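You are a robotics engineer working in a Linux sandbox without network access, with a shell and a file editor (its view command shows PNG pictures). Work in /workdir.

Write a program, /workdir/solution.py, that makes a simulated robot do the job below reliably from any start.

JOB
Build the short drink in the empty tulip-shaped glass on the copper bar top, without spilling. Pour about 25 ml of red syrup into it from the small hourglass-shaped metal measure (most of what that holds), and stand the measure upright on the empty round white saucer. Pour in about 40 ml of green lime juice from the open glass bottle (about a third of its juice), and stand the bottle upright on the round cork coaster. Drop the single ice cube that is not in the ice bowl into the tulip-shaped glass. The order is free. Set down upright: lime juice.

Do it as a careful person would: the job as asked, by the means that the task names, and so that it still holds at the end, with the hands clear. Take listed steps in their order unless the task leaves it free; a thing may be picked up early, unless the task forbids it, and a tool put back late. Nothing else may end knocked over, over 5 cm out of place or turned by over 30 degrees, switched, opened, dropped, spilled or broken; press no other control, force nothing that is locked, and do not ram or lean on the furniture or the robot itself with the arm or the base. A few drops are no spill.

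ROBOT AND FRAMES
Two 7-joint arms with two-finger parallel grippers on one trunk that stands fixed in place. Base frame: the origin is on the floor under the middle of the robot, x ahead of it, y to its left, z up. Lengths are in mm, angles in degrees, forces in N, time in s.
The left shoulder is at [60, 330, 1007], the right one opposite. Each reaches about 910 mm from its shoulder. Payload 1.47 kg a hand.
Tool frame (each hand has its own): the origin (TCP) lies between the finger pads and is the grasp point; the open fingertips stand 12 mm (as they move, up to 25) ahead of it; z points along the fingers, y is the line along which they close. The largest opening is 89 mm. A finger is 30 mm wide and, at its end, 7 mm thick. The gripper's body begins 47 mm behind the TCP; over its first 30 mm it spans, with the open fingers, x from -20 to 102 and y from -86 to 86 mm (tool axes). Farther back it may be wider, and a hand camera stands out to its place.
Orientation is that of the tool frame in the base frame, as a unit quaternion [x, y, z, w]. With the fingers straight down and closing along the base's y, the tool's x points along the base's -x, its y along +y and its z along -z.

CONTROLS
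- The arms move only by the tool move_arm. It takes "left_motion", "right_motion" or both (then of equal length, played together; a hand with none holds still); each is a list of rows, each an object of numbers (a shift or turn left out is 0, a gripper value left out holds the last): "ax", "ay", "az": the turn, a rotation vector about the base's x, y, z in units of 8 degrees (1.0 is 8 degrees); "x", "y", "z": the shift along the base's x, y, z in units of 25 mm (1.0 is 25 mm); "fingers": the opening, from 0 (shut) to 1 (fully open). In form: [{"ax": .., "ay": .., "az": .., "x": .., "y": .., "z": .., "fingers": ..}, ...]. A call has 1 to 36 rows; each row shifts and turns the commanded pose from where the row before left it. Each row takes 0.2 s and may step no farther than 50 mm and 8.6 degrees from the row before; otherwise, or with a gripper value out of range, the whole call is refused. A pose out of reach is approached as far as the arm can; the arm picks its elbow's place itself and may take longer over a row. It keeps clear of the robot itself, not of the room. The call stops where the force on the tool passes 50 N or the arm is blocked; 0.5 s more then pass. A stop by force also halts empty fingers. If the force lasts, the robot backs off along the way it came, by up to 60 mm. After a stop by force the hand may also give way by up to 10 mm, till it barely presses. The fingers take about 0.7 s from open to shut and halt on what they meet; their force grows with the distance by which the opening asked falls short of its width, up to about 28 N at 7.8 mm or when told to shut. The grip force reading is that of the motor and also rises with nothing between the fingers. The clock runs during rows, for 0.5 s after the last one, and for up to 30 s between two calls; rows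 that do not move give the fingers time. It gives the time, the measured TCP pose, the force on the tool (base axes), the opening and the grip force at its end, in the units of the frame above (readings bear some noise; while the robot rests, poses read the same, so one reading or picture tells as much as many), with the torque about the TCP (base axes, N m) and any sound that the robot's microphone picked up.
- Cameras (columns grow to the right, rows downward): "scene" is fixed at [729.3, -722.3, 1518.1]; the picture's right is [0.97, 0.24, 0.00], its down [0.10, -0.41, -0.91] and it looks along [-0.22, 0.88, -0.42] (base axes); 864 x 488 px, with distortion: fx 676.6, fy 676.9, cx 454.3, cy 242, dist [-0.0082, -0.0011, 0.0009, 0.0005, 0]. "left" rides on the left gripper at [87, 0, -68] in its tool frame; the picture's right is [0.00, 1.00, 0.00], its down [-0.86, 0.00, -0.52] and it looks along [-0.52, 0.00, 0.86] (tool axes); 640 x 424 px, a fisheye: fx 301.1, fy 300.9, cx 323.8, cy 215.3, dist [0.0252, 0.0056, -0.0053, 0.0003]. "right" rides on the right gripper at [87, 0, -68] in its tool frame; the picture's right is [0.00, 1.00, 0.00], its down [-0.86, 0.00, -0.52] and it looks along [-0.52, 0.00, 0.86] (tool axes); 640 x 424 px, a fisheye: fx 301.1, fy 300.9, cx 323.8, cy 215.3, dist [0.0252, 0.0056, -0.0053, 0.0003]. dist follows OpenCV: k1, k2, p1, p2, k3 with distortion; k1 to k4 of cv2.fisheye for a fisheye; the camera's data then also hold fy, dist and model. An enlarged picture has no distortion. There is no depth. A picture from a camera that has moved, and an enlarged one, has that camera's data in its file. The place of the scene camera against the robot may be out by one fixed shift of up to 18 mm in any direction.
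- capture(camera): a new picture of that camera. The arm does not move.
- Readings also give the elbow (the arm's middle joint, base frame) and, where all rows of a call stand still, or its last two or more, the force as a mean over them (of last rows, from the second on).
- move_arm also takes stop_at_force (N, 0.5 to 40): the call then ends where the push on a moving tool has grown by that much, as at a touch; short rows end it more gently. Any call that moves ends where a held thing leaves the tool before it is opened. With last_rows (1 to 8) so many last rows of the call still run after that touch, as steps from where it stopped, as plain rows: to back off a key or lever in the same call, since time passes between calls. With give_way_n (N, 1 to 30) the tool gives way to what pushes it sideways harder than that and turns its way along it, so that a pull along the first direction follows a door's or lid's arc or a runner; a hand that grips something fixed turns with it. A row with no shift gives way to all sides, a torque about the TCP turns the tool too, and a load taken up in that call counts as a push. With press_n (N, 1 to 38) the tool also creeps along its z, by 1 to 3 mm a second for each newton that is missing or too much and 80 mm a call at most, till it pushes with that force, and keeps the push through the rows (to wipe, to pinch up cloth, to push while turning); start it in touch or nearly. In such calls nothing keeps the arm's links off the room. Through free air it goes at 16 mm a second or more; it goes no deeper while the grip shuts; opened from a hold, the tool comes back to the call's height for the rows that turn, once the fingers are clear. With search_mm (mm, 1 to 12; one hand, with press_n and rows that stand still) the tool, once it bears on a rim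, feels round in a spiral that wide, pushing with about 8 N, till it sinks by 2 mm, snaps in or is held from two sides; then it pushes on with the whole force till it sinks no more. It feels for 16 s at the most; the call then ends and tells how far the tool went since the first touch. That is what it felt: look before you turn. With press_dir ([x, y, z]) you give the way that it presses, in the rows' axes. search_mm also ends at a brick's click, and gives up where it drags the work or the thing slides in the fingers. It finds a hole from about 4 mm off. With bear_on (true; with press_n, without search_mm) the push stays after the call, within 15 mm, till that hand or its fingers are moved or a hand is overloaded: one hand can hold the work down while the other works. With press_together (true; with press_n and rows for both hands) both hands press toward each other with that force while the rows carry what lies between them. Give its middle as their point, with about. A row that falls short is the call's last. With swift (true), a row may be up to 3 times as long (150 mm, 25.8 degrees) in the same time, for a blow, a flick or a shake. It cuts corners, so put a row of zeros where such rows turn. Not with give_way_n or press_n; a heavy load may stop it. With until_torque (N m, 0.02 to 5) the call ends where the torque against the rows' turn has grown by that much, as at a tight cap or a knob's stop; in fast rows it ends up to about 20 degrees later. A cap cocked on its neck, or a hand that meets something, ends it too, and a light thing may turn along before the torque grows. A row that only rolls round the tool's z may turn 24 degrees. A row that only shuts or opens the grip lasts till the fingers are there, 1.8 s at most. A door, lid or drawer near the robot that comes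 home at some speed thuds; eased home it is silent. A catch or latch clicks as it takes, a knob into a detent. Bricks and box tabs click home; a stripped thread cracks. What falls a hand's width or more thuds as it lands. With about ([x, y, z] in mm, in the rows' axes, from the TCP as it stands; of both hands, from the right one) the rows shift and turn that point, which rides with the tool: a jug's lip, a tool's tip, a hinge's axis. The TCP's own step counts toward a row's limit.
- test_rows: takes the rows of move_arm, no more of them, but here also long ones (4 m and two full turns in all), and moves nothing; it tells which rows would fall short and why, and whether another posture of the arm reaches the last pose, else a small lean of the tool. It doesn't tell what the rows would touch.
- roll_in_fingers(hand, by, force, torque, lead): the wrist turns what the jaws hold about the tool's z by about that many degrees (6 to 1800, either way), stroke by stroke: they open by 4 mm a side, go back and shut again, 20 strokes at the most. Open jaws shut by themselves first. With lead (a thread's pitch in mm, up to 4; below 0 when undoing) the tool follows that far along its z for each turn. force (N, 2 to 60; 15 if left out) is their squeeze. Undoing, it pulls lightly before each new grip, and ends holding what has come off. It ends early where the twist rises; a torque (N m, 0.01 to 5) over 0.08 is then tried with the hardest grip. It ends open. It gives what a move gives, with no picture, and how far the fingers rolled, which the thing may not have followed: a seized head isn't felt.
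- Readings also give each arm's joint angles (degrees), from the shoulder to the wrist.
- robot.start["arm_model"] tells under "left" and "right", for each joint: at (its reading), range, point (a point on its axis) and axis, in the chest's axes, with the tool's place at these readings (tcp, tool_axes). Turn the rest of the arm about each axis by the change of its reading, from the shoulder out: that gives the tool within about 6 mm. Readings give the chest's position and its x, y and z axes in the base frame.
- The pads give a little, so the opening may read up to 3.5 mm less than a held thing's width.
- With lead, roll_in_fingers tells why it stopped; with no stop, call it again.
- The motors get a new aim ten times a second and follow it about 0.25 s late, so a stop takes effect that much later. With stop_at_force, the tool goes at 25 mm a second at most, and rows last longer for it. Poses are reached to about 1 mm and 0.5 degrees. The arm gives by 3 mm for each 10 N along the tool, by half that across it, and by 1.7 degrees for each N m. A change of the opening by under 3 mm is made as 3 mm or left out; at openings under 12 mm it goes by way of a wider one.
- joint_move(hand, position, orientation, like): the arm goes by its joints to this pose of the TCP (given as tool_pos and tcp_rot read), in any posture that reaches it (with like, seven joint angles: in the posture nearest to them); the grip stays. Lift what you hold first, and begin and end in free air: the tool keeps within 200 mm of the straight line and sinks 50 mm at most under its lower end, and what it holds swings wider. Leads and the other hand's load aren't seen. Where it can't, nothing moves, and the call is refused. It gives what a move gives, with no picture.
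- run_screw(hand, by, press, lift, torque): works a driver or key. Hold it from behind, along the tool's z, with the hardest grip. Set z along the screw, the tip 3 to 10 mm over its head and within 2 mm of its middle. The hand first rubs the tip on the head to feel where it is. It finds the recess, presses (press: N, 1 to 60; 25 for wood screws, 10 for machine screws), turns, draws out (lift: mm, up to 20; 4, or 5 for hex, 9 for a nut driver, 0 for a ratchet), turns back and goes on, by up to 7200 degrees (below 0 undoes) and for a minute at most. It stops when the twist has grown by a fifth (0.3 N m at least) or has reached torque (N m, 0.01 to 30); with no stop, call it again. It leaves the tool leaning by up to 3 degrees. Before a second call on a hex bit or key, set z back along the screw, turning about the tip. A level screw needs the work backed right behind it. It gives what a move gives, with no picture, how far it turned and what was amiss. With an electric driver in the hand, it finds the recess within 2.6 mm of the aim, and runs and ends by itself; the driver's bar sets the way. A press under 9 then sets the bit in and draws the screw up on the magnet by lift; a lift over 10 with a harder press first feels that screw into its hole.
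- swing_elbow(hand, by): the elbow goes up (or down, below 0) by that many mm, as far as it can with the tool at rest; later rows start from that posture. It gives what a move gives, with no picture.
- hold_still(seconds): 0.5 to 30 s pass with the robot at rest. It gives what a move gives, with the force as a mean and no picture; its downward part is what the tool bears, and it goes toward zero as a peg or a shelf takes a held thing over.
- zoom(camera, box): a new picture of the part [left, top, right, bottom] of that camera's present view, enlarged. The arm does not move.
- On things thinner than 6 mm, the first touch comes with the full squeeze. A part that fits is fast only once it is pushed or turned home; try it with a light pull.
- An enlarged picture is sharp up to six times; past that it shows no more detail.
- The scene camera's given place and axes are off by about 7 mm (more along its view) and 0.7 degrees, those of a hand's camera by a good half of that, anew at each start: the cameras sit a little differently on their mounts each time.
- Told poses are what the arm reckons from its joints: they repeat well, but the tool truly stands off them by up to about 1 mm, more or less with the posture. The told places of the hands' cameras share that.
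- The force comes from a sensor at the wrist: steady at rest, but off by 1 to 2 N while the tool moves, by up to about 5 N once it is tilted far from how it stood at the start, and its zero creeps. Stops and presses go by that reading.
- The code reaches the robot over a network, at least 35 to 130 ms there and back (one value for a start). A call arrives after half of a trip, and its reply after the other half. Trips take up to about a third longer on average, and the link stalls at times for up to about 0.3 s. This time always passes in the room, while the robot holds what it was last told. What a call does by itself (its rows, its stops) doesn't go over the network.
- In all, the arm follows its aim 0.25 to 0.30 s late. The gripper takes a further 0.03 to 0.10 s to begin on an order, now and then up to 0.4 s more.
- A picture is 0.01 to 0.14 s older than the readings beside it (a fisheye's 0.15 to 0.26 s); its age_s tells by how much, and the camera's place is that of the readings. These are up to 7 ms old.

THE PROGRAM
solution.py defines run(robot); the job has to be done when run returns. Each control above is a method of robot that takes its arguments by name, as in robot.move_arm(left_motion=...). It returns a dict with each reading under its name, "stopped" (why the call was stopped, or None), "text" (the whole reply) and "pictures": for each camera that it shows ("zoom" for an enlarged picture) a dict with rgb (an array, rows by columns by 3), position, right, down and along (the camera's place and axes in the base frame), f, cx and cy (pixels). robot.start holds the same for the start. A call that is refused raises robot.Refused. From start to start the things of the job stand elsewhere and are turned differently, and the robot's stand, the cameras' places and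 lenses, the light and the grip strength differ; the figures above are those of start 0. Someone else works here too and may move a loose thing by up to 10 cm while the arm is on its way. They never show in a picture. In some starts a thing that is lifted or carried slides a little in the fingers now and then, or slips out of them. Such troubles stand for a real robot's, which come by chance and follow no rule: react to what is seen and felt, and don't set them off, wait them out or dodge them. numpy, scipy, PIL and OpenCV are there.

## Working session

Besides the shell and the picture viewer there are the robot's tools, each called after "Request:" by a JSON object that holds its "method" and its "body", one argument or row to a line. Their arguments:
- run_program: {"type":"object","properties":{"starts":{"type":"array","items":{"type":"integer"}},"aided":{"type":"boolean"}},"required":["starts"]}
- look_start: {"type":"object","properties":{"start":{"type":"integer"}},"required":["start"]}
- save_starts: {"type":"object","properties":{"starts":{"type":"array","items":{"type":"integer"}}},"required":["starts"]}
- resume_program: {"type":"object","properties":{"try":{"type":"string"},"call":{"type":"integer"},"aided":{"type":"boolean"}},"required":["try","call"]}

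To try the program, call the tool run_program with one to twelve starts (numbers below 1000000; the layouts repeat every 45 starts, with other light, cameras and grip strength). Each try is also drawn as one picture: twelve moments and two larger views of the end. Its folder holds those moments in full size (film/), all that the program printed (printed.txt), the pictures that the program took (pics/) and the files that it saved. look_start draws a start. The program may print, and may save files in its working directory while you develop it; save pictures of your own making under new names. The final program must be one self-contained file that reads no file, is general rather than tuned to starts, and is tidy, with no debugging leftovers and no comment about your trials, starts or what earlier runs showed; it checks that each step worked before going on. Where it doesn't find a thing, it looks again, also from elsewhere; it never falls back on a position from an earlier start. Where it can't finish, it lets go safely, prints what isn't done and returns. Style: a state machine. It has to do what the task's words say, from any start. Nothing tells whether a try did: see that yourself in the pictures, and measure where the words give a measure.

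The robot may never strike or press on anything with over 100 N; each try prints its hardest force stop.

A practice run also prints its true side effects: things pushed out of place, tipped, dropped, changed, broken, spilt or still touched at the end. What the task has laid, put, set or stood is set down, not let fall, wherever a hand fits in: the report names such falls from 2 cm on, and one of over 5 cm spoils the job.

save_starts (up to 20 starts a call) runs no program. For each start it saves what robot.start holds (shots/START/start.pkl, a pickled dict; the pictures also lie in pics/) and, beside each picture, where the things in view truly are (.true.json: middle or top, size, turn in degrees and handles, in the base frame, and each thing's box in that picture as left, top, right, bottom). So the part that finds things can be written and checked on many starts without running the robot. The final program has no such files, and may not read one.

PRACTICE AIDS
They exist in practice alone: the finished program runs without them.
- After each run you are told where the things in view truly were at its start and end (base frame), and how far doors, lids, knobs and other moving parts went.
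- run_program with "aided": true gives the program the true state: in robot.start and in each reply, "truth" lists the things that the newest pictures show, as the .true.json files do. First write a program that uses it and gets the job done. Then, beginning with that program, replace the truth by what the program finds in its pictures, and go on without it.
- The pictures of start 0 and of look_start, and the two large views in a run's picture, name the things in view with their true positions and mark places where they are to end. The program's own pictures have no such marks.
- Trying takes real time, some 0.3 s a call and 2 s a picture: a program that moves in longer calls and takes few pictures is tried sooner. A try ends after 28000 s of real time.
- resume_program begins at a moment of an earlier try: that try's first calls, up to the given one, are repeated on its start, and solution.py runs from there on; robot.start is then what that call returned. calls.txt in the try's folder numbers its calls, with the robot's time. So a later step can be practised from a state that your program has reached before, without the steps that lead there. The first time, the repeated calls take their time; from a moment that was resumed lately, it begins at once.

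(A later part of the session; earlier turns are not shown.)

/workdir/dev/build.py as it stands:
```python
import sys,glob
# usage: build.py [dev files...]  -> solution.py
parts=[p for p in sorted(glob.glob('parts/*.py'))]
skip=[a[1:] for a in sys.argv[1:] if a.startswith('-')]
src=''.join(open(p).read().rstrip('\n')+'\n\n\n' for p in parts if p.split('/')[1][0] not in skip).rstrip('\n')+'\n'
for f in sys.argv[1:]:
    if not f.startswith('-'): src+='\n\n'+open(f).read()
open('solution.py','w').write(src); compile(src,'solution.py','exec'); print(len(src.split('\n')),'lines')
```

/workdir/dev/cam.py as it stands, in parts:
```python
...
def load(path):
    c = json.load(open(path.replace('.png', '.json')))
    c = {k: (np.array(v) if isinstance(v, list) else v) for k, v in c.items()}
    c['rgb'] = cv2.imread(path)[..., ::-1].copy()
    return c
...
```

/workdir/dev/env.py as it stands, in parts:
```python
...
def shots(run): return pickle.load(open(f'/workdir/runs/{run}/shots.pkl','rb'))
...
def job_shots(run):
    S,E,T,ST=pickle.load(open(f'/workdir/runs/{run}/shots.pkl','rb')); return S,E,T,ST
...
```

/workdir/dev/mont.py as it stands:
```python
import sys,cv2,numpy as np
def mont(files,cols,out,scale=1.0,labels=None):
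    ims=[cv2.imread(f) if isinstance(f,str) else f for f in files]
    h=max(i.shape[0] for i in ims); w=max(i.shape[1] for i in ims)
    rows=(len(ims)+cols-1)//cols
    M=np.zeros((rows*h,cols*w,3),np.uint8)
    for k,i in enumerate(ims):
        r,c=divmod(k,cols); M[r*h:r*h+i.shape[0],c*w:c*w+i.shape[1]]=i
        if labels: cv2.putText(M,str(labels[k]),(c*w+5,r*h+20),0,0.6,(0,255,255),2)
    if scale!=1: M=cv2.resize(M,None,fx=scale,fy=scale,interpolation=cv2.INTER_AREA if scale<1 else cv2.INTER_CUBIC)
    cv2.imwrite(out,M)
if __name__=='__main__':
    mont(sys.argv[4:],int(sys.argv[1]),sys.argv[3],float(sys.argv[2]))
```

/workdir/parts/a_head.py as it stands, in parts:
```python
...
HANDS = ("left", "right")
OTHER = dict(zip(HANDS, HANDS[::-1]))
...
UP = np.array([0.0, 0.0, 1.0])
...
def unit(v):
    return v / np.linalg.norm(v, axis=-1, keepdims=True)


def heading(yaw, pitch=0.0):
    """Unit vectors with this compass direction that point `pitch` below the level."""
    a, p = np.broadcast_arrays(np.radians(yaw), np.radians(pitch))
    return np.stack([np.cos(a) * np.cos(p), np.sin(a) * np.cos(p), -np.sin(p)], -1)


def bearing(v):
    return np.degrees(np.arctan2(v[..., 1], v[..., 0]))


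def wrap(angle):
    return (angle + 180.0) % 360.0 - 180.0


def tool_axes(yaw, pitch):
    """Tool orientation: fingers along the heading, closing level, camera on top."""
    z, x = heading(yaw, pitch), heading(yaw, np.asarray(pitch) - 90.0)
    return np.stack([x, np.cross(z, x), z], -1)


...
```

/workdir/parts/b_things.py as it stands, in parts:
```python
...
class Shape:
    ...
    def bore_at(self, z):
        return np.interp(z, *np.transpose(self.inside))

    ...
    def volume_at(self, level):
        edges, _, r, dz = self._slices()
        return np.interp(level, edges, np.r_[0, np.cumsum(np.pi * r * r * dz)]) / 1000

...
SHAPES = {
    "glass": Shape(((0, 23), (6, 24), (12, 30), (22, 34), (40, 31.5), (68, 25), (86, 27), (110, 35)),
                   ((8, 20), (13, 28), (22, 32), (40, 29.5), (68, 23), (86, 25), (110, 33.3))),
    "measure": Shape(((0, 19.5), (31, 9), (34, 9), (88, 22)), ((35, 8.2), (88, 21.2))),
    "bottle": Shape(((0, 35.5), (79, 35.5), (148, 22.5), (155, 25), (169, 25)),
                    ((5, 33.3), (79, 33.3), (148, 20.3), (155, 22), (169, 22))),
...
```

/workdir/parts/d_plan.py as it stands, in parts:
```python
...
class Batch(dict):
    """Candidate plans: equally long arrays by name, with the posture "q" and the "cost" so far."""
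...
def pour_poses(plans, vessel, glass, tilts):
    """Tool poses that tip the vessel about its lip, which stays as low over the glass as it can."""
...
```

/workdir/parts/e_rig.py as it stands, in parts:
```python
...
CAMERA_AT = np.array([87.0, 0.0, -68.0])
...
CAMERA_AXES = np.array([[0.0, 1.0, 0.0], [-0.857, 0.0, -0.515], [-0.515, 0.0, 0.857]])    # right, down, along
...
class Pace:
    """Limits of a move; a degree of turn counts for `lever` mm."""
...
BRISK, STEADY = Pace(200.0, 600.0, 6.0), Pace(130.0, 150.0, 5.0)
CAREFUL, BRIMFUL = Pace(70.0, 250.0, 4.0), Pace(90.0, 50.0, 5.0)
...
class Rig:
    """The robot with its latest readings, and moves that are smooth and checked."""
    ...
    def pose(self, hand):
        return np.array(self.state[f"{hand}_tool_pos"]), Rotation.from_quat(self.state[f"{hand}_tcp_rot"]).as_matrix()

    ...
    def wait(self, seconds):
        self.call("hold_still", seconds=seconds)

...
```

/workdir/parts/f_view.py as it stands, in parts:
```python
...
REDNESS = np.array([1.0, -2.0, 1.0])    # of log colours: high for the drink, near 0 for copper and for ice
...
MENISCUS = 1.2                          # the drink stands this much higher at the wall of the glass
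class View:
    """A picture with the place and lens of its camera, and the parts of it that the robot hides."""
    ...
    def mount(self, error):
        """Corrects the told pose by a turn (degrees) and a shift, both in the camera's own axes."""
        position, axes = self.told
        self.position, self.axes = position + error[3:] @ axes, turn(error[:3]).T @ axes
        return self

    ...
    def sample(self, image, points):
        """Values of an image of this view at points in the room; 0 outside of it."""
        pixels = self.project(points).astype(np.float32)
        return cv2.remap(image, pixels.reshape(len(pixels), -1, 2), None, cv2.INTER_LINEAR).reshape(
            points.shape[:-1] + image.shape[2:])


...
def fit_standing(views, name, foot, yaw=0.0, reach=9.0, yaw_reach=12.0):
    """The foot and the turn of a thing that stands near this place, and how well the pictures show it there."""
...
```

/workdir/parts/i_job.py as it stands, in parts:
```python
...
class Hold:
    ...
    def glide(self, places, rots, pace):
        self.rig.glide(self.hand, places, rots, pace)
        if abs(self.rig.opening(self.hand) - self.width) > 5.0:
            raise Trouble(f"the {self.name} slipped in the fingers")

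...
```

View /workdir/view/a.png

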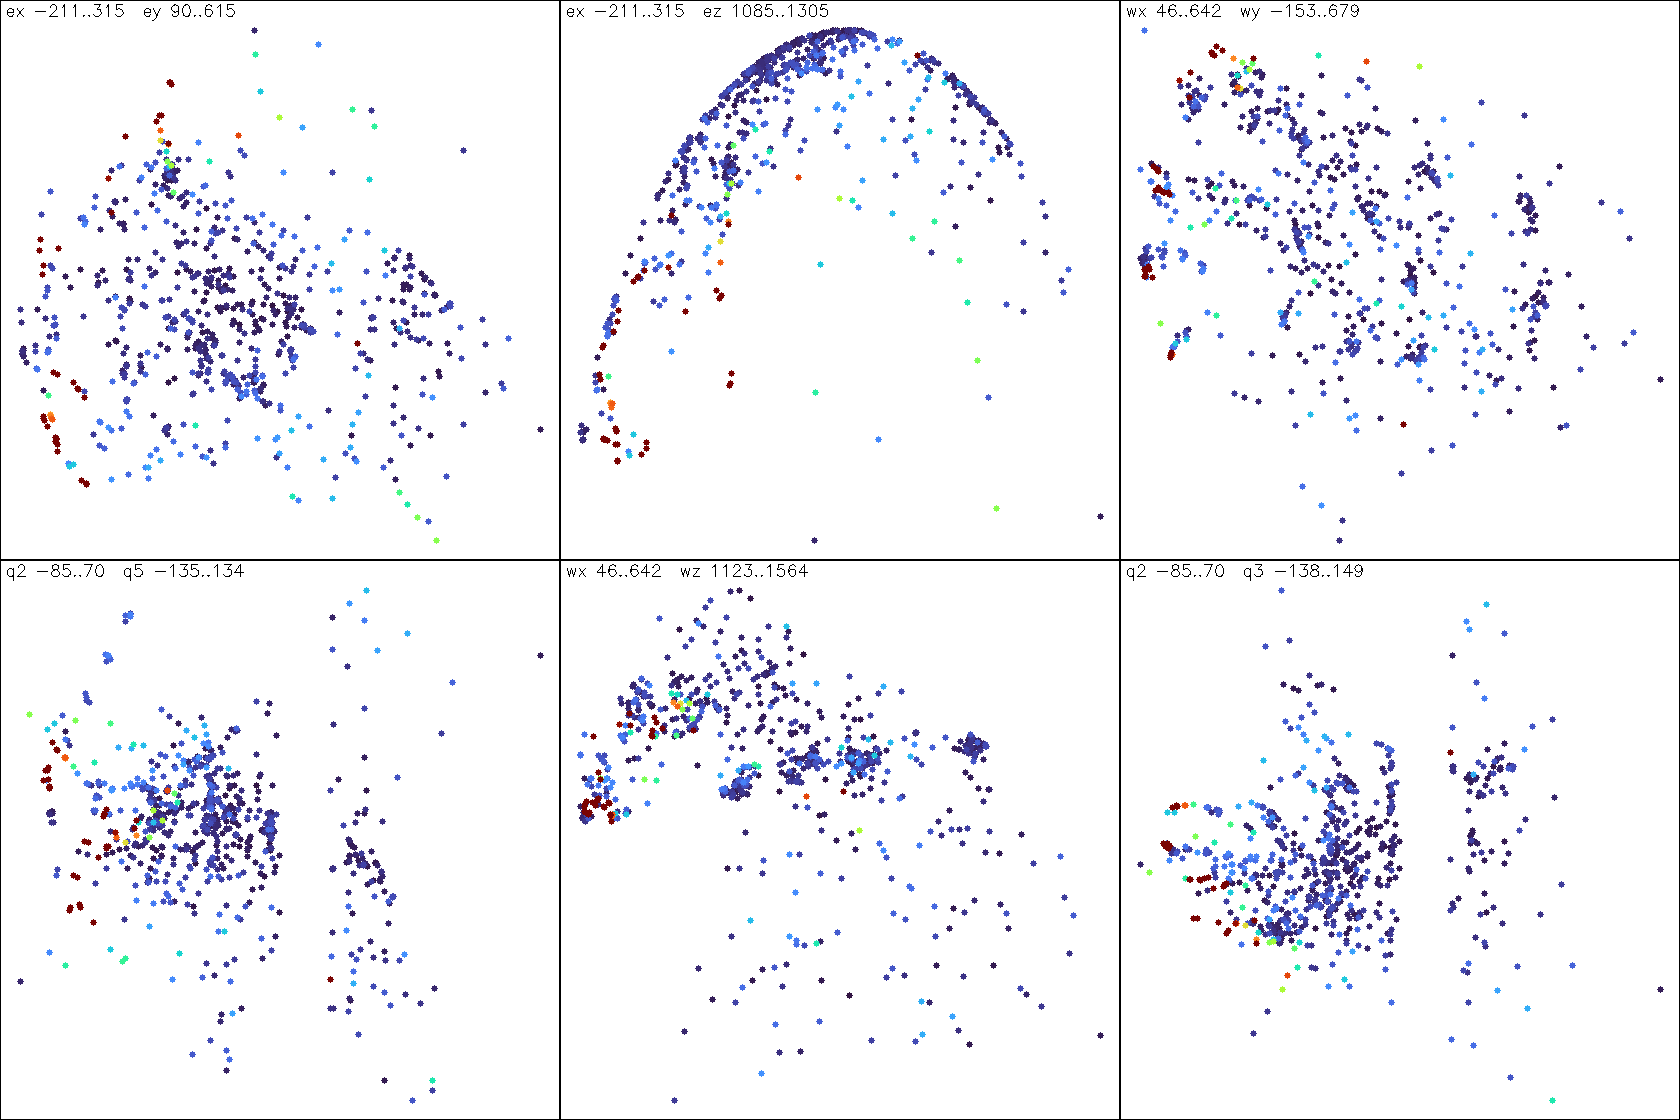

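```bash
cd /workdir; export OMP_NUM_THREADS=1 OPENBLAS_NUM_THREADS=1; sed -n '194,200p' runs/032_start14/calls.txt | cut -c1-150; python3 - <<'E'
exec(open('/workdir/dev/env.py').read())
S,E,T,ST=job_shots('032_start14')
s=[s for s in S if s['call']==196][0]; s2=[s for s in S if s['call']==217][0]
name,hand,pl=s['hold']; p,R=s['poses'][hand]; R2=s2['poses'][hand][1]
yaw=bearing(R[:,1])+90; ax=R2@tool_axes(0,pl['pitch'])[2]; side=wrap(bearing(ax)-yaw)
st=pickle.load(open('shots/14/start.pkl','rb'))
lens={h:{k:(v if k!='rgb' else np.zeros((424,640,3),np.uint8).shape) for k,v in st['pictures'][h].items() if k in('f','cx','cy','rgb')} for h in HANDS}
open('dev/x_exp.py','w').write(f'''
import pickle, time
from types import SimpleNamespace as NS
def run(robot):
    LOG=open('log.txt','w'); shots=[]
    def call(c,**k): 
        r=getattr(robot,c)(**k); rig.state.update(r); return r
    rig=Rig.__new__(Rig); rig.robot=robot; rig.state=dict(robot.start); rig.call('hold_still',seconds=0.5)
    plan=Batch(cost=np.zeros(1),foot=np.array([{pl['foot'].tolist()}]),pitch=np.array([{pl['pitch']}]),width=np.array([71.]),pour_yaw=np.array([{yaw}]),pour_side=np.array([{90*np.sign(side)}]))
    glass=np.array([522.8,81.5,940]); hand='{hand}'; w=OTHER[hand]
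    def poses(t): p,r=pour_poses(plan,'bottle',glass,t); return p[0],r[0]
    def tilt(): return np.degrees(np.arccos((rig.pose(hand)[1]@tool_axes(0.0,plan['pitch'][0])[2])[2]))
    def snap(tag):
        lens={lens}[w]; place,rot=rig.pose(w); local=CAMERA_AXES@((glass+55*UP-place)@rot-CAMERA_AT)
        middle=lens["f"]*np.arccos(unit(local)[2])*unit(local[:2])+[lens["cx"],lens["cy"]]; half=lens["f"]*75/np.linalg.norm(local)
        pic=rig.call('zoom',camera=w,box=np.r_[middle-half,middle+half].tolist())['pictures']['zoom']; shots.append(dict(pic,tag=tag,clock=rig.state['clock'],hand=w))
        pickle.dump(shots,open('exp.pkl','wb'))
    snap('before'); rig.glide(hand,*poses(np.linspace(0,79,13)[1:]),STEADY); snap('79')
    for T in (85.5,86.5,87.5,88.5,89.3):
        rig.glide(hand,*poses([T]),Pace(30.,40.,4.)); t1=tilt(); rig.wait(2.5); t2=tilt()
        rig.glide(hand,*poses([79.]),CAREFUL); print(T,t1,t2,tilt(),rig.state['clock'],file=LOG,flush=True)
        snap(f'{{T}} 0'); rig.wait(1.0); snap(f'{{T}} 1'); rig.wait(1.5); snap(f'{{T}} 2.5'); rig.wait(3.0); snap(f'{{T}} 5.5')
    rig.glide(hand,*poses(np.linspace(79,0,13)[1:]),BRISK); rig.wait(5); snap('up'); rig.wait(20); snap('later')
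''')
print(yaw,side)
E
python3 dev/build.py dev/x_exp.py
```

```text
194 341.2 s zoom
195 341.4 s zoom
196 341.6 s zoom
197 347.3 s move_arm
198 348.2 s move_arm
199 348.3 s zoom
200 349.2 s move_arm
39.905999391042165 -90.01127842264118
1883 lines
```

Request:
{"method": "resume_program", "body": {
  "try": "032_start14",
  "call": 196
}}

```text
start 14: the program ran to its end; ended at 458 s after 59 calls; force stops 0; side effects: bottle lime is still touched; picture: runs/033_start14/film.png
truly, at the start (base frame, mm): spirit measure middle [646.0, -30.0, 984.0], turned -64.0 degrees; tulip glass middle [524.0, 82.0, 995.0], turned -35.0 degrees; saucer middle [812.0, 188.0, 950.0], turned -7.0 degrees; lime juice bottle middle [423.0, 232.0, 1025.0], turned -121.0 degrees; coaster middle [847.0, 28.0, 943.0], turned -95.0 degrees; ice cube middle [382.0, -120.0, 952.0], turned -73.0 degrees; nozzle cap middle [525.0, -288.0, 1113.0], turned 90.0 degrees; hibiscus syrup bottle middle [525.0, -288.0, 1021.0], turned 90.0 degrees; shaker tin middle [515.0, -420.0, 1027.0], turned 90.0 degrees; cocktail strainer middle [418.0, -271.0, 947.0], turned 90.0 degrees; shaker top middle [450.0, -535.0, 1004.0], turned 90.0 degrees; juice cup middle [472.0, -182.0, 975.0], turned 90.0 degrees; tin lid middle [666.0, -156.0, 1085.0], turned 118.0 degrees; cardamom jar middle [665.0, -375.0, 1000.0], turned 90.0 degrees; mint sprig middle [438.0, 390.0, 1106.0], turned 64.0 degrees; tea tin middle [666.0, -156.0, 1015.0], turned 118.0 degrees
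truly, at the end (base frame, mm): spirit measure middle [816.0, 185.0, 990.0], turned -50.0 degrees; tulip glass middle [524.0, 82.0, 995.0], turned -35.0 degrees; saucer middle [812.0, 188.0, 950.0], turned -6.0 degrees; lime juice bottle middle [501.0, 110.0, 1154.0], turned -130.0 degrees; coaster middle [847.0, 28.0, 943.0], turned -95.0 degrees; ice cube middle [382.0, -120.0, 952.0], turned -73.0 degrees; nozzle cap middle [525.0, -288.0, 1113.0], turned 90.0 degrees; hibiscus syrup bottle middle [525.0, -288.0, 1021.0], turned 90.0 degrees; tin lid middle [666.0, -156.0, 1085.0], turned 118.0 degrees; shaker tin middle [515.0, -420.0, 1027.0], turned 90.0 degrees; mint sprig middle [438.0, 390.0, 1106.0], turned 64.0 degrees; juice cup middle [472.0, -182.0, 975.0], turned 90.0 degrees; cocktail strainer middle [418.0, -271.0, 947.0], turned 90.0 degrees; long mocktail middle [438.0, 390.0, 1018.0], turned 90.0 degrees; cardamom jar middle [665.0, -375.0, 1000.0], turned 90.0 degrees; tea tin middle [666.0, -156.0, 1015.0], turned 118.0 degrees
```

```bash
cd /workdir; export OMP_NUM_THREADS=1 OPENBLAS_NUM_THREADS=1; cat runs/033_start14/log.txt; cat > /tmp/l3.py <<'E'
exec(open('/workdir/dev/env.py').read())
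_,E,T,ST=job_shots('032_start14'); S=pickle.load(open('runs/033_start14/exp.pkl','rb'))
V=[View(s,s['hand'],np.zeros((0,4))).mount(E[s['hand']]) for s in S]
glass=fit_standing([V[0]],'glass',np.array([522.8,81.5,940]))[0]
for s,view in zip(S,V):
    heights = np.arange(8.0, 48.0, 0.1)[:, None, None]
    arc = heading(bearing(glass - view.position) + np.linspace(-45.0, 45.0, 41))
    wall = glass + heights * UP + SHAPES["glass"].bore_at(np.maximum(heights, 17.0)) * arc
    out=[]
    for w in (REDNESS,[0,-1,0]):
        red = np.median(view.sample(view.logs, wall) @ w, 1)
        edge = 20 + np.argmin(ndimage.gaussian_filter1d(red, 5.0, order=1)[20:-20])
        z=heights[edge].item()-MENISCUS; out.append('%.1f %.1fml c%.2f'%(z,SHAPES['glass'].volume_at(z),red[edge-20]-red[edge+20]))
    print(s['tag'],out)
mont([cv2.resize(s['rgb'][200:580,180:560,::-1],(300,300)) for s in S],6,'view/a.png',labels=[s['tag'] for s in S])
E
python3 /tmp/l3.py
```

```text
85.5 85.13597553876555 85.13597553876555 79.53696241201023 356.0
86.5 85.949780517159 85.949780517159 79.41395975616928 371.5
87.5 87.2770697554905 87.2770697554905 79.21077856382085 387.2
88.5 88.16669625962818 88.07010744470692 79.30822617787148 403.0
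89.3 89.25280185053722 89.25280185053722 79.24165136821419 419.1
before ['18.8 24.8ml c0.60', '18.8 24.8ml c0.50']
79 ['19.0 25.4ml c0.58', '18.8 24.8ml c0.50']
85.5 0 ['18.9 25.1ml c0.61', '18.8 24.8ml c0.47']
85.5 1 ['18.9 25.1ml c0.57', '18.8 24.8ml c0.49']
85.5 2.5 ['18.9 25.1ml c0.60', '18.8 24.8ml c0.51']
85.5 5.5 ['18.9 25.1ml c0.60', '18.8 24.8ml c0.50']
86.5 0 ['20.1 28.7ml c0.28', '19.9 28.1ml c0.30']
86.5 1 ['20.2 29.0ml c0.29', '20.1 28.7ml c0.29']
86.5 2.5 ['20.2 29.0ml c0.29', '20.3 29.3ml c0.30']
86.5 5.5 ['20.1 28.7ml c0.30', '20.0 28.4ml c0.29']
87.5 0 ['26.2 47.9ml c0.29', '26.2 47.9ml c0.28']
87.5 1 ['26.5 48.8ml c0.30', '26.3 48.2ml c0.28']
87.5 2.5 ['26.4 48.5ml c0.30', '26.2 47.9ml c0.31']
87.5 5.5 ['26.8 49.7ml c0.28', '26.5 48.8ml c0.29']
88.5 0 ['29.1 56.8ml c0.32', '29.7 58.6ml c0.37']
88.5 1 ['28.5 54.9ml c0.32', '28.4 54.6ml c0.37']
88.5 2.5 ['29.2 57.1ml c0.35', '28.5 54.9ml c0.34']
88.5 5.5 ['28.8 55.9ml c0.32', '28.4 54.6ml c0.35']
89.3 0 ['29.3 57.4ml c0.06', '30.6 61.3ml c0.46']
89.3 1 ['28.6 55.2ml c0.03', '30.5 61.0ml c0.47']
89.3 2.5 ['32.8 67.8ml c0.05', '30.6 61.3ml c0.45']
89.3 5.5 ['28.7 55.5ml c0.06', '30.5 61.0ml c0.45']
up ['28.6 55.2ml c0.06', '30.3 60.4ml c0.47']
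later ['28.4 54.6ml c0.07', '30.4 60.7ml c0.50']
```

```bash
cd /workdir; wc -l parts/*.py dev/*.py; cat parts/a_head.py parts/b_things.py parts/c_arm.py
```

```text
    90 parts/a_head.py
   160 parts/b_things.py
   205 parts/c_arm.py
   356 parts/d_plan.py
   193 parts/e_rig.py
   215 parts/f_view.py
   147 parts/g_survey.py
    96 parts/h_scout.py
   383 parts/i_job.py
    37 dev/base.py
     8 dev/build.py
    34 dev/cam.py
    23 dev/carve.py
    29 dev/carve2.py
     8 dev/crop.py
    13 dev/draw.py
    46 dev/env.py
    38 dev/hull.py
    12 dev/ikfit.py
    38 dev/kin.py
    26 dev/lay.py
    15 dev/lay2.py
    13 dev/mont.py
    22 dev/nullfit.py
    20 dev/nullfit2.py
    23 dev/offplan.py
    21 dev/p.py
    10 dev/shots.py
    23 dev/static.py
    72 dev/x_common.py
    13 dev/x_e1.py
    22 dev/x_e2.py
    18 dev/x_e3.py
    23 dev/x_exp.py
   100 dev/x_job.py
    39 dev/x_null.py
   114 dev/x_pour.py
     6 dev/x_resume1.py
    29 dev/x_shoot.py
  2740 total
"""Builds a short drink: syrup from the measure, lime juice from the bottle, one ice cube.

The hand cameras survey the bar top, a sampling planner picks the arm, the grasp and the way
for each step, and the free hand watches the level in the glass while the other one pours.
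Lengths are in mm, volumes in ml, angles in degrees (joint angles in radians).
"""
import heapq
import itertools
from contextlib import suppress
from dataclasses import dataclass, replace
from enum import Enum, auto
from functools import cached_property

import cv2
import numpy as np
from scipy import ndimage, optimize
from scipy.spatial import cKDTree
from scipy.spatial.transform import Rotation

HANDS = ("left", "right")
OTHER = dict(zip(HANDS, HANDS[::-1]))
TABLE = 940.0                       # height of the bar top
TABLE_FRONT = 310.0                 # nothing of the bar lies nearer to the robot
TALLEST = 265.0                     # nothing on the bar top is taller
STAND_HEIGHT = 6.0                  # of the coaster, and of the well of the saucer
UP = np.array([0.0, 0.0, 1.0])
MAX_OPENING = 89.0


class Trouble(Exception):
    """A step did not work out."""


class NoWay(Trouble):
    """No free way was found for an arm."""


# ---------------------------------------------------------------- geometry

def unit(v):
    return v / np.linalg.norm(v, axis=-1, keepdims=True)


def heading(yaw, pitch=0.0):
    """Unit vectors with this compass direction that point `pitch` below the level."""
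    a, p = np.broadcast_arrays(np.radians(yaw), np.radians(pitch))
    return np.stack([np.cos(a) * np.cos(p), np.sin(a) * np.cos(p), -np.sin(p)], -1)


def bearing(v):
    return np.degrees(np.arctan2(v[..., 1], v[..., 0]))


def wrap(angle):
    return (angle + 180.0) % 360.0 - 180.0


def tool_axes(yaw, pitch):
    """Tool orientation: fingers along the heading, closing level, camera on top."""
    z, x = heading(yaw, pitch), heading(yaw, np.asarray(pitch) - 90.0)
    return np.stack([x, np.cross(z, x), z], -1)


def turn(rotvec):
    """Rotation matrices of rotation vectors given in degrees."""
    rotvec = np.asarray(rotvec, float)
    flat = Rotation.from_rotvec(rotvec.reshape(-1, 3), degrees=True).as_matrix()
    return flat.reshape(rotvec.shape + (3,))


def turn_between(start, end):
    """Rotation vectors (degrees, base axes) that take one orientation to the other."""
    m = end @ np.swapaxes(start, -1, -2)
    return Rotation.from_matrix(m.reshape(-1, 3, 3)).as_rotvec(degrees=True).reshape(m.shape[:-1])


def apply(matrix, v):
    return (matrix @ v[..., None])[..., 0]


def as_balls(centres, radii):
    """A list of balls (x, y, z, radius)."""
    return np.concatenate([centres, np.broadcast_to(radii, centres.shape[:-1])[..., None]], -1).reshape(-1, 4)


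def on_table(xy, height=0.0):
    xy = np.asarray(xy, float)
    return np.concatenate([xy, (np.zeros(xy.shape[:-1]) + TABLE + height)[..., None]], -1)


# ---------------------------------------------------------------- the things of the job

@dataclass(frozen=True)
class Shape:
    """A thing that is round about its upright axis; profiles are (height, radius) pairs."""
    outside: tuple
    inside: tuple = ()

    @property
    def height(self):
        return self.outside[-1][0]

    @property
    def radius(self):
        return max(r for _, r in self.outside)

    @property
    def rim(self):
        return self.outside[-1][1]

    def radius_at(self, z):
        return np.interp(z, *np.transpose(self.outside))

    def bore_at(self, z):
        return np.interp(z, *np.transpose(self.inside))

    def _slices(self):
        edges = np.linspace(self.inside[0][0], self.height, 401)
        z = (edges[1:] + edges[:-1]) / 2
        return edges, z, self.bore_at(z), edges[1] - edges[0]

    def volume_at(self, level):
        edges, _, r, dz = self._slices()
        return np.interp(level, edges, np.r_[0, np.cumsum(np.pi * r * r * dz)]) / 1000

    def level_of(self, volume):
        edges = self._slices()[0]
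        return np.interp(volume, self.volume_at(edges), edges)

    def holds(self, tilt):
        """What stays inside at this tilt."""
        _, z, r, dz = self._slices()
        slope = np.tan(np.radians(np.clip(tilt, 0.01, 89.99)))
        dry = np.clip((self.inside[-1][1] - (self.height - z) / slope) / r, -1, 1)
        return float(np.sum(r * r * (np.arccos(dry) - dry * np.sqrt(1 - dry * dry))) * dz / 1000)

    def tilt_for(self, volume):
        """The tilt at which this much stays inside."""
        tilts = np.arange(90.0, -0.1, -0.25)
        return float(np.interp(volume, [self.holds(t) for t in tilts], tilts))

    def skin(self, spacing, around):
        """Points on the outside, from the middle of the foot, with the axis as z."""
        z = np.linspace(0, self.height, int(np.ceil(self.height / spacing)) + 1)[:, None, None]
        rings = self.radius_at(z) * heading(np.arange(around) * 360.0 / around) + z * UP
        return np.r_[np.zeros((1, 3)), rings.reshape(-1, 3)]

    def ring(self, z):
        """Points round the outside at this height."""
        return self.radius_at(z) * heading(np.arange(0, 360, 45.0)) + z * UP

    def lines(self, eye):
        """Points and directions of the lines that it shows to an eye: its rim, its foot and its two sides."""
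        points, directions = [], []
        for z, radius in (self.outside[-1], self.outside[0]):
            angles = np.linspace(0, 360, int(2.5 * radius), endpoint=False)
            points.append(radius * heading(angles) + z * UP)
            directions.append(heading(angles + 90.0))
        z = np.arange(2.0, self.height - 1.0, 3.0)
        radius, slope = self.radius_at(z), self.radius_at(z + 0.5) - self.radius_at(z - 0.5)
        cosine = (radius + slope * (eye[2] - z)) / np.hypot(*eye[:2])
        z, radius, slope, cosine = (values[np.abs(cosine) < 0.9, None] for values in (z, radius, slope, cosine))
        for side in (-1, 1):
            out = heading(bearing(eye) + side * np.degrees(np.arccos(cosine[:, 0])))
            points.append(radius * out + z * UP)
            directions.append(slope * out + UP)
        return np.concatenate(points), np.concatenate(directions)

    @cached_property
    def _distances(self):
        out, z = np.meshgrid(np.arange(200.0), np.arange(300.0), indexing="ij")
        free = (z > self.height) | (out > self.radius_at(z))
        cavity = (z > self.inside[0][0]) & (out < self.bore_at(z) - 0.5) if self.inside else False
        return [ndimage.distance_transform_edt(mask).astype(np.float32) for mask in (free, free | cavity)]

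    def distance(self, foot, points, hollow=False):
        """How far points are from this thing, as a solid or as a vessel, with its foot at that place."""
        out = np.hypot(points[..., 0] - foot[0], points[..., 1] - foot[1])
        return self._distances[hollow][np.minimum(out + 0.5, 199).astype(np.int32),
                                       np.clip(points[..., 2] - foot[2] + 0.5, 0, 299).astype(np.int32)]


class Cube(Shape):
    """A cube, which counts as round where only the room that it takes matters."""

    def lines(self, eye):
        half, steps = self.height / 2, np.linspace(-0.8, 0.8, 12)[:, None]
        points, directions = [], []
        for a, b in itertools.combinations(np.r_[np.eye(3), -np.eye(3)], 2):
            if a @ b == 0 and max((eye - half * UP) @ a, (eye - half * UP) @ b) > half:
                points.append(half * (UP + a + b + steps * np.cross(a, b)))
                directions.append(np.tile(np.cross(a, b), (len(steps), 1)))
        return np.concatenate(points), np.concatenate(directions)


SHAPES = {
    "glass": Shape(((0, 23), (6, 24), (12, 30), (22, 34), (40, 31.5), (68, 25), (86, 27), (110, 35)),
                   ((8, 20), (13, 28), (22, 32), (40, 29.5), (68, 23), (86, 25), (110, 33.3))),
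    "measure": Shape(((0, 19.5), (31, 9), (34, 9), (88, 22)), ((35, 8.2), (88, 21.2))),
    "bottle": Shape(((0, 35.5), (79, 35.5), (148, 22.5), (155, 25), (169, 25)),
                    ((5, 33.3), (79, 33.3), (148, 20.3), (155, 22), (169, 22))),
    "cube": Cube(((0, 17), (25, 17))),
    "coaster": Shape(((0, 50), (6, 50))),
    "saucer": Shape(((0, 35), (20, 75)), ((6, 31), (20, 72))),
}


@dataclass(frozen=True)
class Grip:
    """A way to hold a thing. Pairs are ranges that the planner draws from."""
    lowest: tuple       # height on the thing of the lower edge of the pads
    pitch: tuple        # how far the fingers point below the level
    ahead: tuple        # how far the thing's axis lies ahead of the TCP
    opening: tuple      # of the fingers on their way in
    width: float        # of the thing between the pads
    cost: float         # of choosing it
    suits: bool = True  # whether the thing's task can be done in this hold, or it can only be moved


@dataclass(frozen=True)
class Pour:
    """What is poured from a vessel, and how."""
    amount: float
    most_tilt: float
    sides: dict         # ways that it may be tipped, from the heading of the fingers, with their costs
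    lip_path: tuple     # (tilt, how far the lip is then short of the middle of the glass) pairs


@dataclass(frozen=True)
class Task:
    """Where a thing is to go, and how it can be held."""
    stand: str
    stand_heights: tuple    # range for the height of its foot, over that of the stand, when it is let go
    stand_slack: float      # how far from the middle of the stand it may be put
    grips: tuple
    sag: float = 0.0        # room kept under it, in case it sinks in the fingers


POURS = {
    "measure": Pour(25.0, 62.0, {0.0: 0.0, -20.0: 0.7, 20.0: 0.7}, ((0, 0), (25, -3), (40, 0), (62, 8))),
    "bottle": Pour(40.0, 94.0, {-90.0: 0.0, 90.0: 0.0}, ((0, 10), (90, 10))),
}
TASKS = {
    "cube": Task("glass", (88.0, 112.0), 0.0, (Grip((8, 8), (45, 90), (10, 14), (46, 64), 26.0, 0.0),)),
    "measure": Task("saucer", (6.0, 6.0), 4.0, (Grip((64, 66), (8, 70), (7, 13), (58, 72), 43.0, 0.0),
                                                Grip((18.5, 18.5), (22, 40), (5, 12), (40, 66), 27.0, 6.0),
                                                Grip((66, 66), (60, 90), (6, 12), (58, 72), 43.0, 1.0, False))),
    "bottle": Task("coaster", (6.0, 6.0), 8.0, (Grip((38, 48), (9, 25), (4, 9), (89, 89), 71.0, 0.0),
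                                                Grip((132, 132), (0, 90), (4, 11), (66, 80), 50.0, 1.0, False)), 12.0),
}
# ---------------------------------------------------------------- the arms and the room they need

def fingertip(opening):
    """How far the fingertips stand ahead of the TCP."""
    return np.interp(opening, [22, 44, 71, 89], [25, 24, 19, 12])


def hand_balls(opening):
    """Centres (tool frame) and radii of balls that cover the hand at these openings."""
    half, tip = np.asarray(opening, float) / 2, fingertip(opening)
    out, back = np.interp(opening, [0, 44, 89], [46, 64, 78]), np.interp(opening, [0, 44, 89], [-44, -51, -70])
    balls = [(94, 0, -83, 20), (60, 0, -106, 12), (0, 0, -160, 44), (-42, 0, -94, 17), (-42, 0, -108, 17)]
    for side in (-1, 1):
        balls += [(x, side * (half + y), tip - z, r) for x in (-9, 9) for y, z, r in ((5, 5, 6), (7, 21, 8))]
        balls += [(0, side * (half + 13), tip - 45, 14), (0, side * (half + 12 + out) / 2, (tip - 45 + back) / 2, 13),
                  (0, side * out, back, 11), (0, side * 22, -90, 31), (0, side * 14, -125, 36)]
        balls += [(x, side * y, z, 15) for x in (-10, 10) for y, z in ((13, -61), (39, -56))]
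    centres = np.stack([np.stack(np.broadcast_arrays(x, y, z, half)[:3], -1) for x, y, z, _ in balls], -2)
    return centres.astype(float), np.array([ball[3] for ball in balls], float)


class Arm:
    """Kinematics of one arm, for many postures at once."""

    TURN_LENGTH = 200.0     # mm of error that a radian of error counts for
    # Balls that cover the links of the right arm: joint, place from it in the zero posture, radius.
    LINKS = np.array([
        (1, 0, 62, 10, 70), (1, 0, 66, 100, 66), (1, 0, 0, 150, 54), (1, 0, 0, 205, 54),
        (2, 8, 4, -42, 55), (2, 52, 24, 0, 55),
        (3, 0, -30, 0, 54), (3, 0, -73, 0, 55), (3, -40, -72, 45, 55), (3, -76, -70, 84, 56), (3, -78, -8, 90, 56),
        (3, -78, 0, 142, 53), (3, -78, 0, 190, 52),
        (4, 0, -10, -112, 52), (4, 0, -46, -72, 48), (4, 0, -50, -30, 47), (4, 0, -48, 6, 48),
        (5, 0, 14, 0, 48), (5, -40, 10, 2, 48), (5, -76, 0, 4, 48), (5, -76, 0, 50, 45)])
    UPPER, OUTER = slice(0, 4), slice(12, 26)       # the balls of the upper arm, and from the wrist to the hand

    def __init__(self, model, chest, rng):
        self.rng = rng
        self.low, self.high = np.radians(model["range"]).T
        self.high[5] = min(self.high[5], np.radians(155.0))     # short of folding the hand onto the forearm
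        self._take_as_zero(np.array(model["point"]) + chest, unit(np.array(model["axis"])), np.array(model["tcp"]) + chest,
                           Rotation.from_matrix(np.array(model["tool_axes"]).T).as_matrix())
        self._take_as_zero(*self.forward(-np.radians(model["at"])))
        self.shoulder = self.points[0]
        self.link_places = self.LINKS[:, 1:4] * [1.0, -np.sign(self.shoulder[1]), 1.0]      # the left arm is its mirror image
        seeds = rng.uniform(self.low + 0.2, self.high - 0.2, (150000, 7))
        points, _, _, tool = self.forward(seeds)
        usable = (points[:, 3, 2] > self.shoulder[2] - 20) & (points[:, 6, 2] > TABLE) & (points[:, 6, 0] > 50)
        self.seeds = seeds[usable]
        self.seed_index = cKDTree(self._pose_key(points[usable, 6], tool[usable]))

    def _take_as_zero(self, points, axes, tcp, tool):
        self.points, self.axes, self.tcp, self.tool = points, axes, tcp, tool
        self.cross = np.cross(np.eye(3), axes[:, None])

    @staticmethod
    def _pose_key(flange, tool):
        return np.c_[flange - 97.0 * tool[:, :, 2], 150.0 * tool[:, :, 2], 60.0 * tool[:, :, 0]]

    def frames(self, q):
        """The point on each joint, and the orientation of the link behind it."""
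        angle = q[..., None, None]
        rots = np.eye(3) + np.sin(angle) * self.cross + (1 - np.cos(angle)) * (self.cross @ self.cross)
        points = np.empty(q.shape + (3,))
        points[..., 0, :] = self.points[0]
        for i in range(1, 7):
            points[..., i, :] = points[..., i - 1, :] + rots[..., i - 1, :, :] @ (self.points[i] - self.points[i - 1])
            rots[..., i, :, :] = rots[..., i - 1, :, :] @ rots[..., i, :, :]
        return points, rots

    def _tool_pose(self, points, rots):
        return points[..., 6, :] + rots[..., 6, :, :] @ (self.tcp - self.points[6]), rots[..., 6, :, :] @ self.tool

    def forward(self, q):
        """Joint points, joint axes, tool place and tool orientation."""
        points, rots = self.frames(q)
        return (points, apply(rots, self.axes), *self._tool_pose(points, rots))

    def step(self, q, place, rot, damping):
        """The least joint step toward a tool pose, and the error before it."""
        points, axes, tcp, tool = self.forward(q)
        twist = np.cross(np.swapaxes(tool, -1, -2), np.swapaxes(rot, -1, -2)).sum(-2) / 2
        sine = np.linalg.norm(twist, axis=-1, keepdims=True)
        angle = np.arctan2(sine, ((tool * rot).sum((-1, -2))[..., None] - 1) / 2)
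        error = np.concatenate([place - tcp, self.TURN_LENGTH * twist * angle / np.maximum(sine, 1e-9)], -1)
        jac = np.concatenate([np.cross(axes, tcp[..., None, :] - points), self.TURN_LENGTH * axes], -1)
        gram = np.swapaxes(jac, -1, -2) @ jac + damping ** 2 * np.eye(6)
        return (jac @ np.linalg.solve(gram, error[..., None]))[..., 0], np.linalg.norm(error, axis=-1)

    def swung(self, q, by):
        """The postures with the elbow swung a little, by so many degrees of joint travel, the tool at rest."""
        points, axes, tcp, _ = self.forward(q)
        jac = np.concatenate([np.cross(axes, tcp[..., None, :] - points), self.TURN_LENGTH * axes], -1)
        return q + np.radians(by) * np.linalg.svd(jac)[0][..., 6]

    @staticmethod
    def cramp(q):
        """A cost for postures that joint moves are loath to take: far folded, or with the upper arm plumb."""
        lean, fold = np.degrees(q[..., 1]), np.degrees(q[..., 3])
        return (np.maximum(fold - 150.0, 0) + np.maximum(10.0 - np.abs(lean), 0)) / 4.0

    def solve(self, place, rot, q=None):
        """Postures for tool poses, near q or else drawn by chance, and which of them are good."""
        if q is None:
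            near = self.seed_index.query(self._pose_key(place - 150.0 * rot[:, :, 2], rot), k=12)[1]
            q = self.seeds[near[np.arange(len(near)), self.rng.integers(0, 12, len(near))]]
        for damping in [40.0] * 4 + [12.0] * 4 + [3.0] * 5:
            dq, error = self.step(q, place, rot, damping)
            dq *= np.minimum(1, 0.6 / np.maximum(np.abs(dq).max(-1, keepdims=True), 1e-9))
            q = np.clip(q + dq, self.low + 0.15, self.high - 0.15)
        return q, error < 0.5

    def follow(self, q, places, rots):
        """The postures along tool paths, and the strain of each: 1 at a limit or a singular spot."""
        postures, strain = [], np.zeros(len(q))
        for i in range(places.shape[1]):
            before, errors = q, []
            for damping in (6.0, 3.0, 2.0):
                dq, error = self.step(q, places[:, i], rots[:, i], damping)
                q = q + np.clip(dq, -0.6, 0.6)
                errors.append(error)
            haste = np.abs(q - before).max(-1) * self.TURN_LENGTH / (errors[0] + 3.0)
            play = np.minimum(q - self.low, self.high - q).min(-1)
            strain = np.max([strain, haste / 6.0, errors[-1] / 3.0, np.exp((0.1 - play) / 0.15)], 0)
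            postures.append(q)
        return np.stack(postures, 1), strain

    def body(self, q, opening):
        """Centres of the balls that cover the links and the hand, their radii, and the tool pose."""
        points, rots = self.frames(q)
        tcp, tool = self._tool_pose(points, rots)
        joint = self.LINKS[:, 0]
        links = points[..., joint, :] + apply(rots[..., joint, :, :], self.link_places)
        hand, radii = hand_balls(opening)
        centres = np.concatenate([links, tcp[..., None, :] + hand @ np.swapaxes(tool, -1, -2)], -2)
        return centres, np.r_[self.LINKS[:, 4], radii], tcp, tool

    def outline(self, q):
        """Fewer, larger balls (x, y, z, radius) that cover the arm in these postures."""
        centres, radii, tcp, tool = self.body(q, MAX_OPENING)
        count = len(self.LINKS) + 3
        centres = np.concatenate([centres[..., :count, :], (tcp - 45 * tool[..., 2])[..., None, :]], -2)
        sizes = np.broadcast_to(np.r_[radii[:count], 85.0], centres.shape[:-1])
        return np.concatenate([centres, sizes[..., None]], -1)


@dataclass(frozen=True)
class Room:
    """What stands in the way of an arm."""
    field: np.ndarray           # distances to the clutter, on a grid
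    things: dict                # the things of the job: where their feet are
    cube_yaw: float = 0.0
    other: np.ndarray = None    # the outline of the other arm

    CELL, FAR = 4.0, 110.0
    LOW, HIGH = np.array([200.0, -800.0, TABLE]), np.array([1120.0, 820.0, TABLE + 340])
    GRID = [np.arange(low, high, 4.0, dtype=np.float32) for low, high in zip(LOW, HIGH)]

    @classmethod
    def field_of(cls, heights):
        """Distances to a height map that is laid on the grid."""
        field = np.full([len(axis) for axis in cls.GRID], cls.FAR, np.float32)
        for top in np.arange(10.0, heights.max() + 10, 10.0):
            aside = cv2.distanceTransform((heights <= top - 10).astype(np.uint8), cv2.DIST_L2, 5) * cls.CELL
            above = np.maximum(cls.GRID[2] - TABLE - top, 0).astype(np.float32)
            np.minimum(field, np.sqrt(np.minimum(aside, cls.FAR)[..., None] ** 2 + above ** 2), out=field)
        return field

    def without(self, *names):
        return replace(self, things={name: foot for name, foot in self.things.items() if name not in names})

    def distance(self, points):
        nearest = np.full(points.shape[:-1], self.FAR, np.float32)
        low = (points[..., 2] < TABLE + 300) & (points[..., 0] > self.LOW[0])
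        points = points[low].astype(np.float32)
        index = np.clip(((points - self.LOW) / self.CELL + 0.5).astype(np.int32), 0, np.array(self.field.shape) - 1)
        found = self.field[tuple(index.T)]
        for name, foot in self.things.items():
            found = np.minimum(found, SHAPES[name].distance(foot, points))
        nearest[low] = found
        return nearest

    def spare(self, arm, q, opening, load=None):
        """The least spare room of each posture; `load` are held points in the tool frame."""
        centres, radii, tcp, tool = arm.body(q, opening)
        link = np.arange(len(radii)) < len(arm.LINKS)
        x, y, z = np.moveaxis(centres, -1, 0)
        clutter = self.distance(centres) - radii - np.where(link, 8.0, 4.0)
        table = np.hypot(np.maximum(TABLE_FRONT - x, 0), np.maximum(z - TABLE, 0)) - radii
        post = np.minimum(np.minimum(np.hypot(x, y) - 70.0, z - 800.0), x + 165.0) - radii      # and the space behind
        x, y, z, outer = x[..., arm.OUTER], y[..., arm.OUTER], z[..., arm.OUTER], radii[arm.OUTER]
        stands = np.sqrt((x - 60.0) ** 2 + (np.abs(y) - 330.0) ** 2 + np.maximum(z - 1060.0, 0) ** 2) - 120.0 - outer
        fold = np.linalg.norm(centres[..., arm.OUTER, None, :] - centres[..., None, arm.UPPER, :], axis=-1)
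        fold = (fold - radii[arm.UPPER]).min(-1) - outer - 8.0
        table = np.where(link, table - 8.0, 6.0 * (table - 2.0))
        spare = np.min([gaps.min(-1) for gaps in (clutter, table, post, stands, fold)], 0)
        if load is not None:
            spare = np.minimum(spare, self.distance(tcp[..., None, :] + load @ np.swapaxes(tool, -1, -2)).min(-1) - 3.0)
        if self.other is not None:
            mine, theirs = arm.outline(q), self.other.reshape(-1, 4)
            squared = (mine[..., :3] ** 2).sum(-1)[..., None] + (theirs[:, :3] ** 2).sum(-1) - 2 * mine[..., :3] @ theirs[:, :3].T
            apart = (np.sqrt(np.maximum(squared, 0)) - theirs[:, 3]).min(-1) - mine[..., 3]
            spare = np.minimum(spare, apart.min(-1) - 25.0)
        return spare
```

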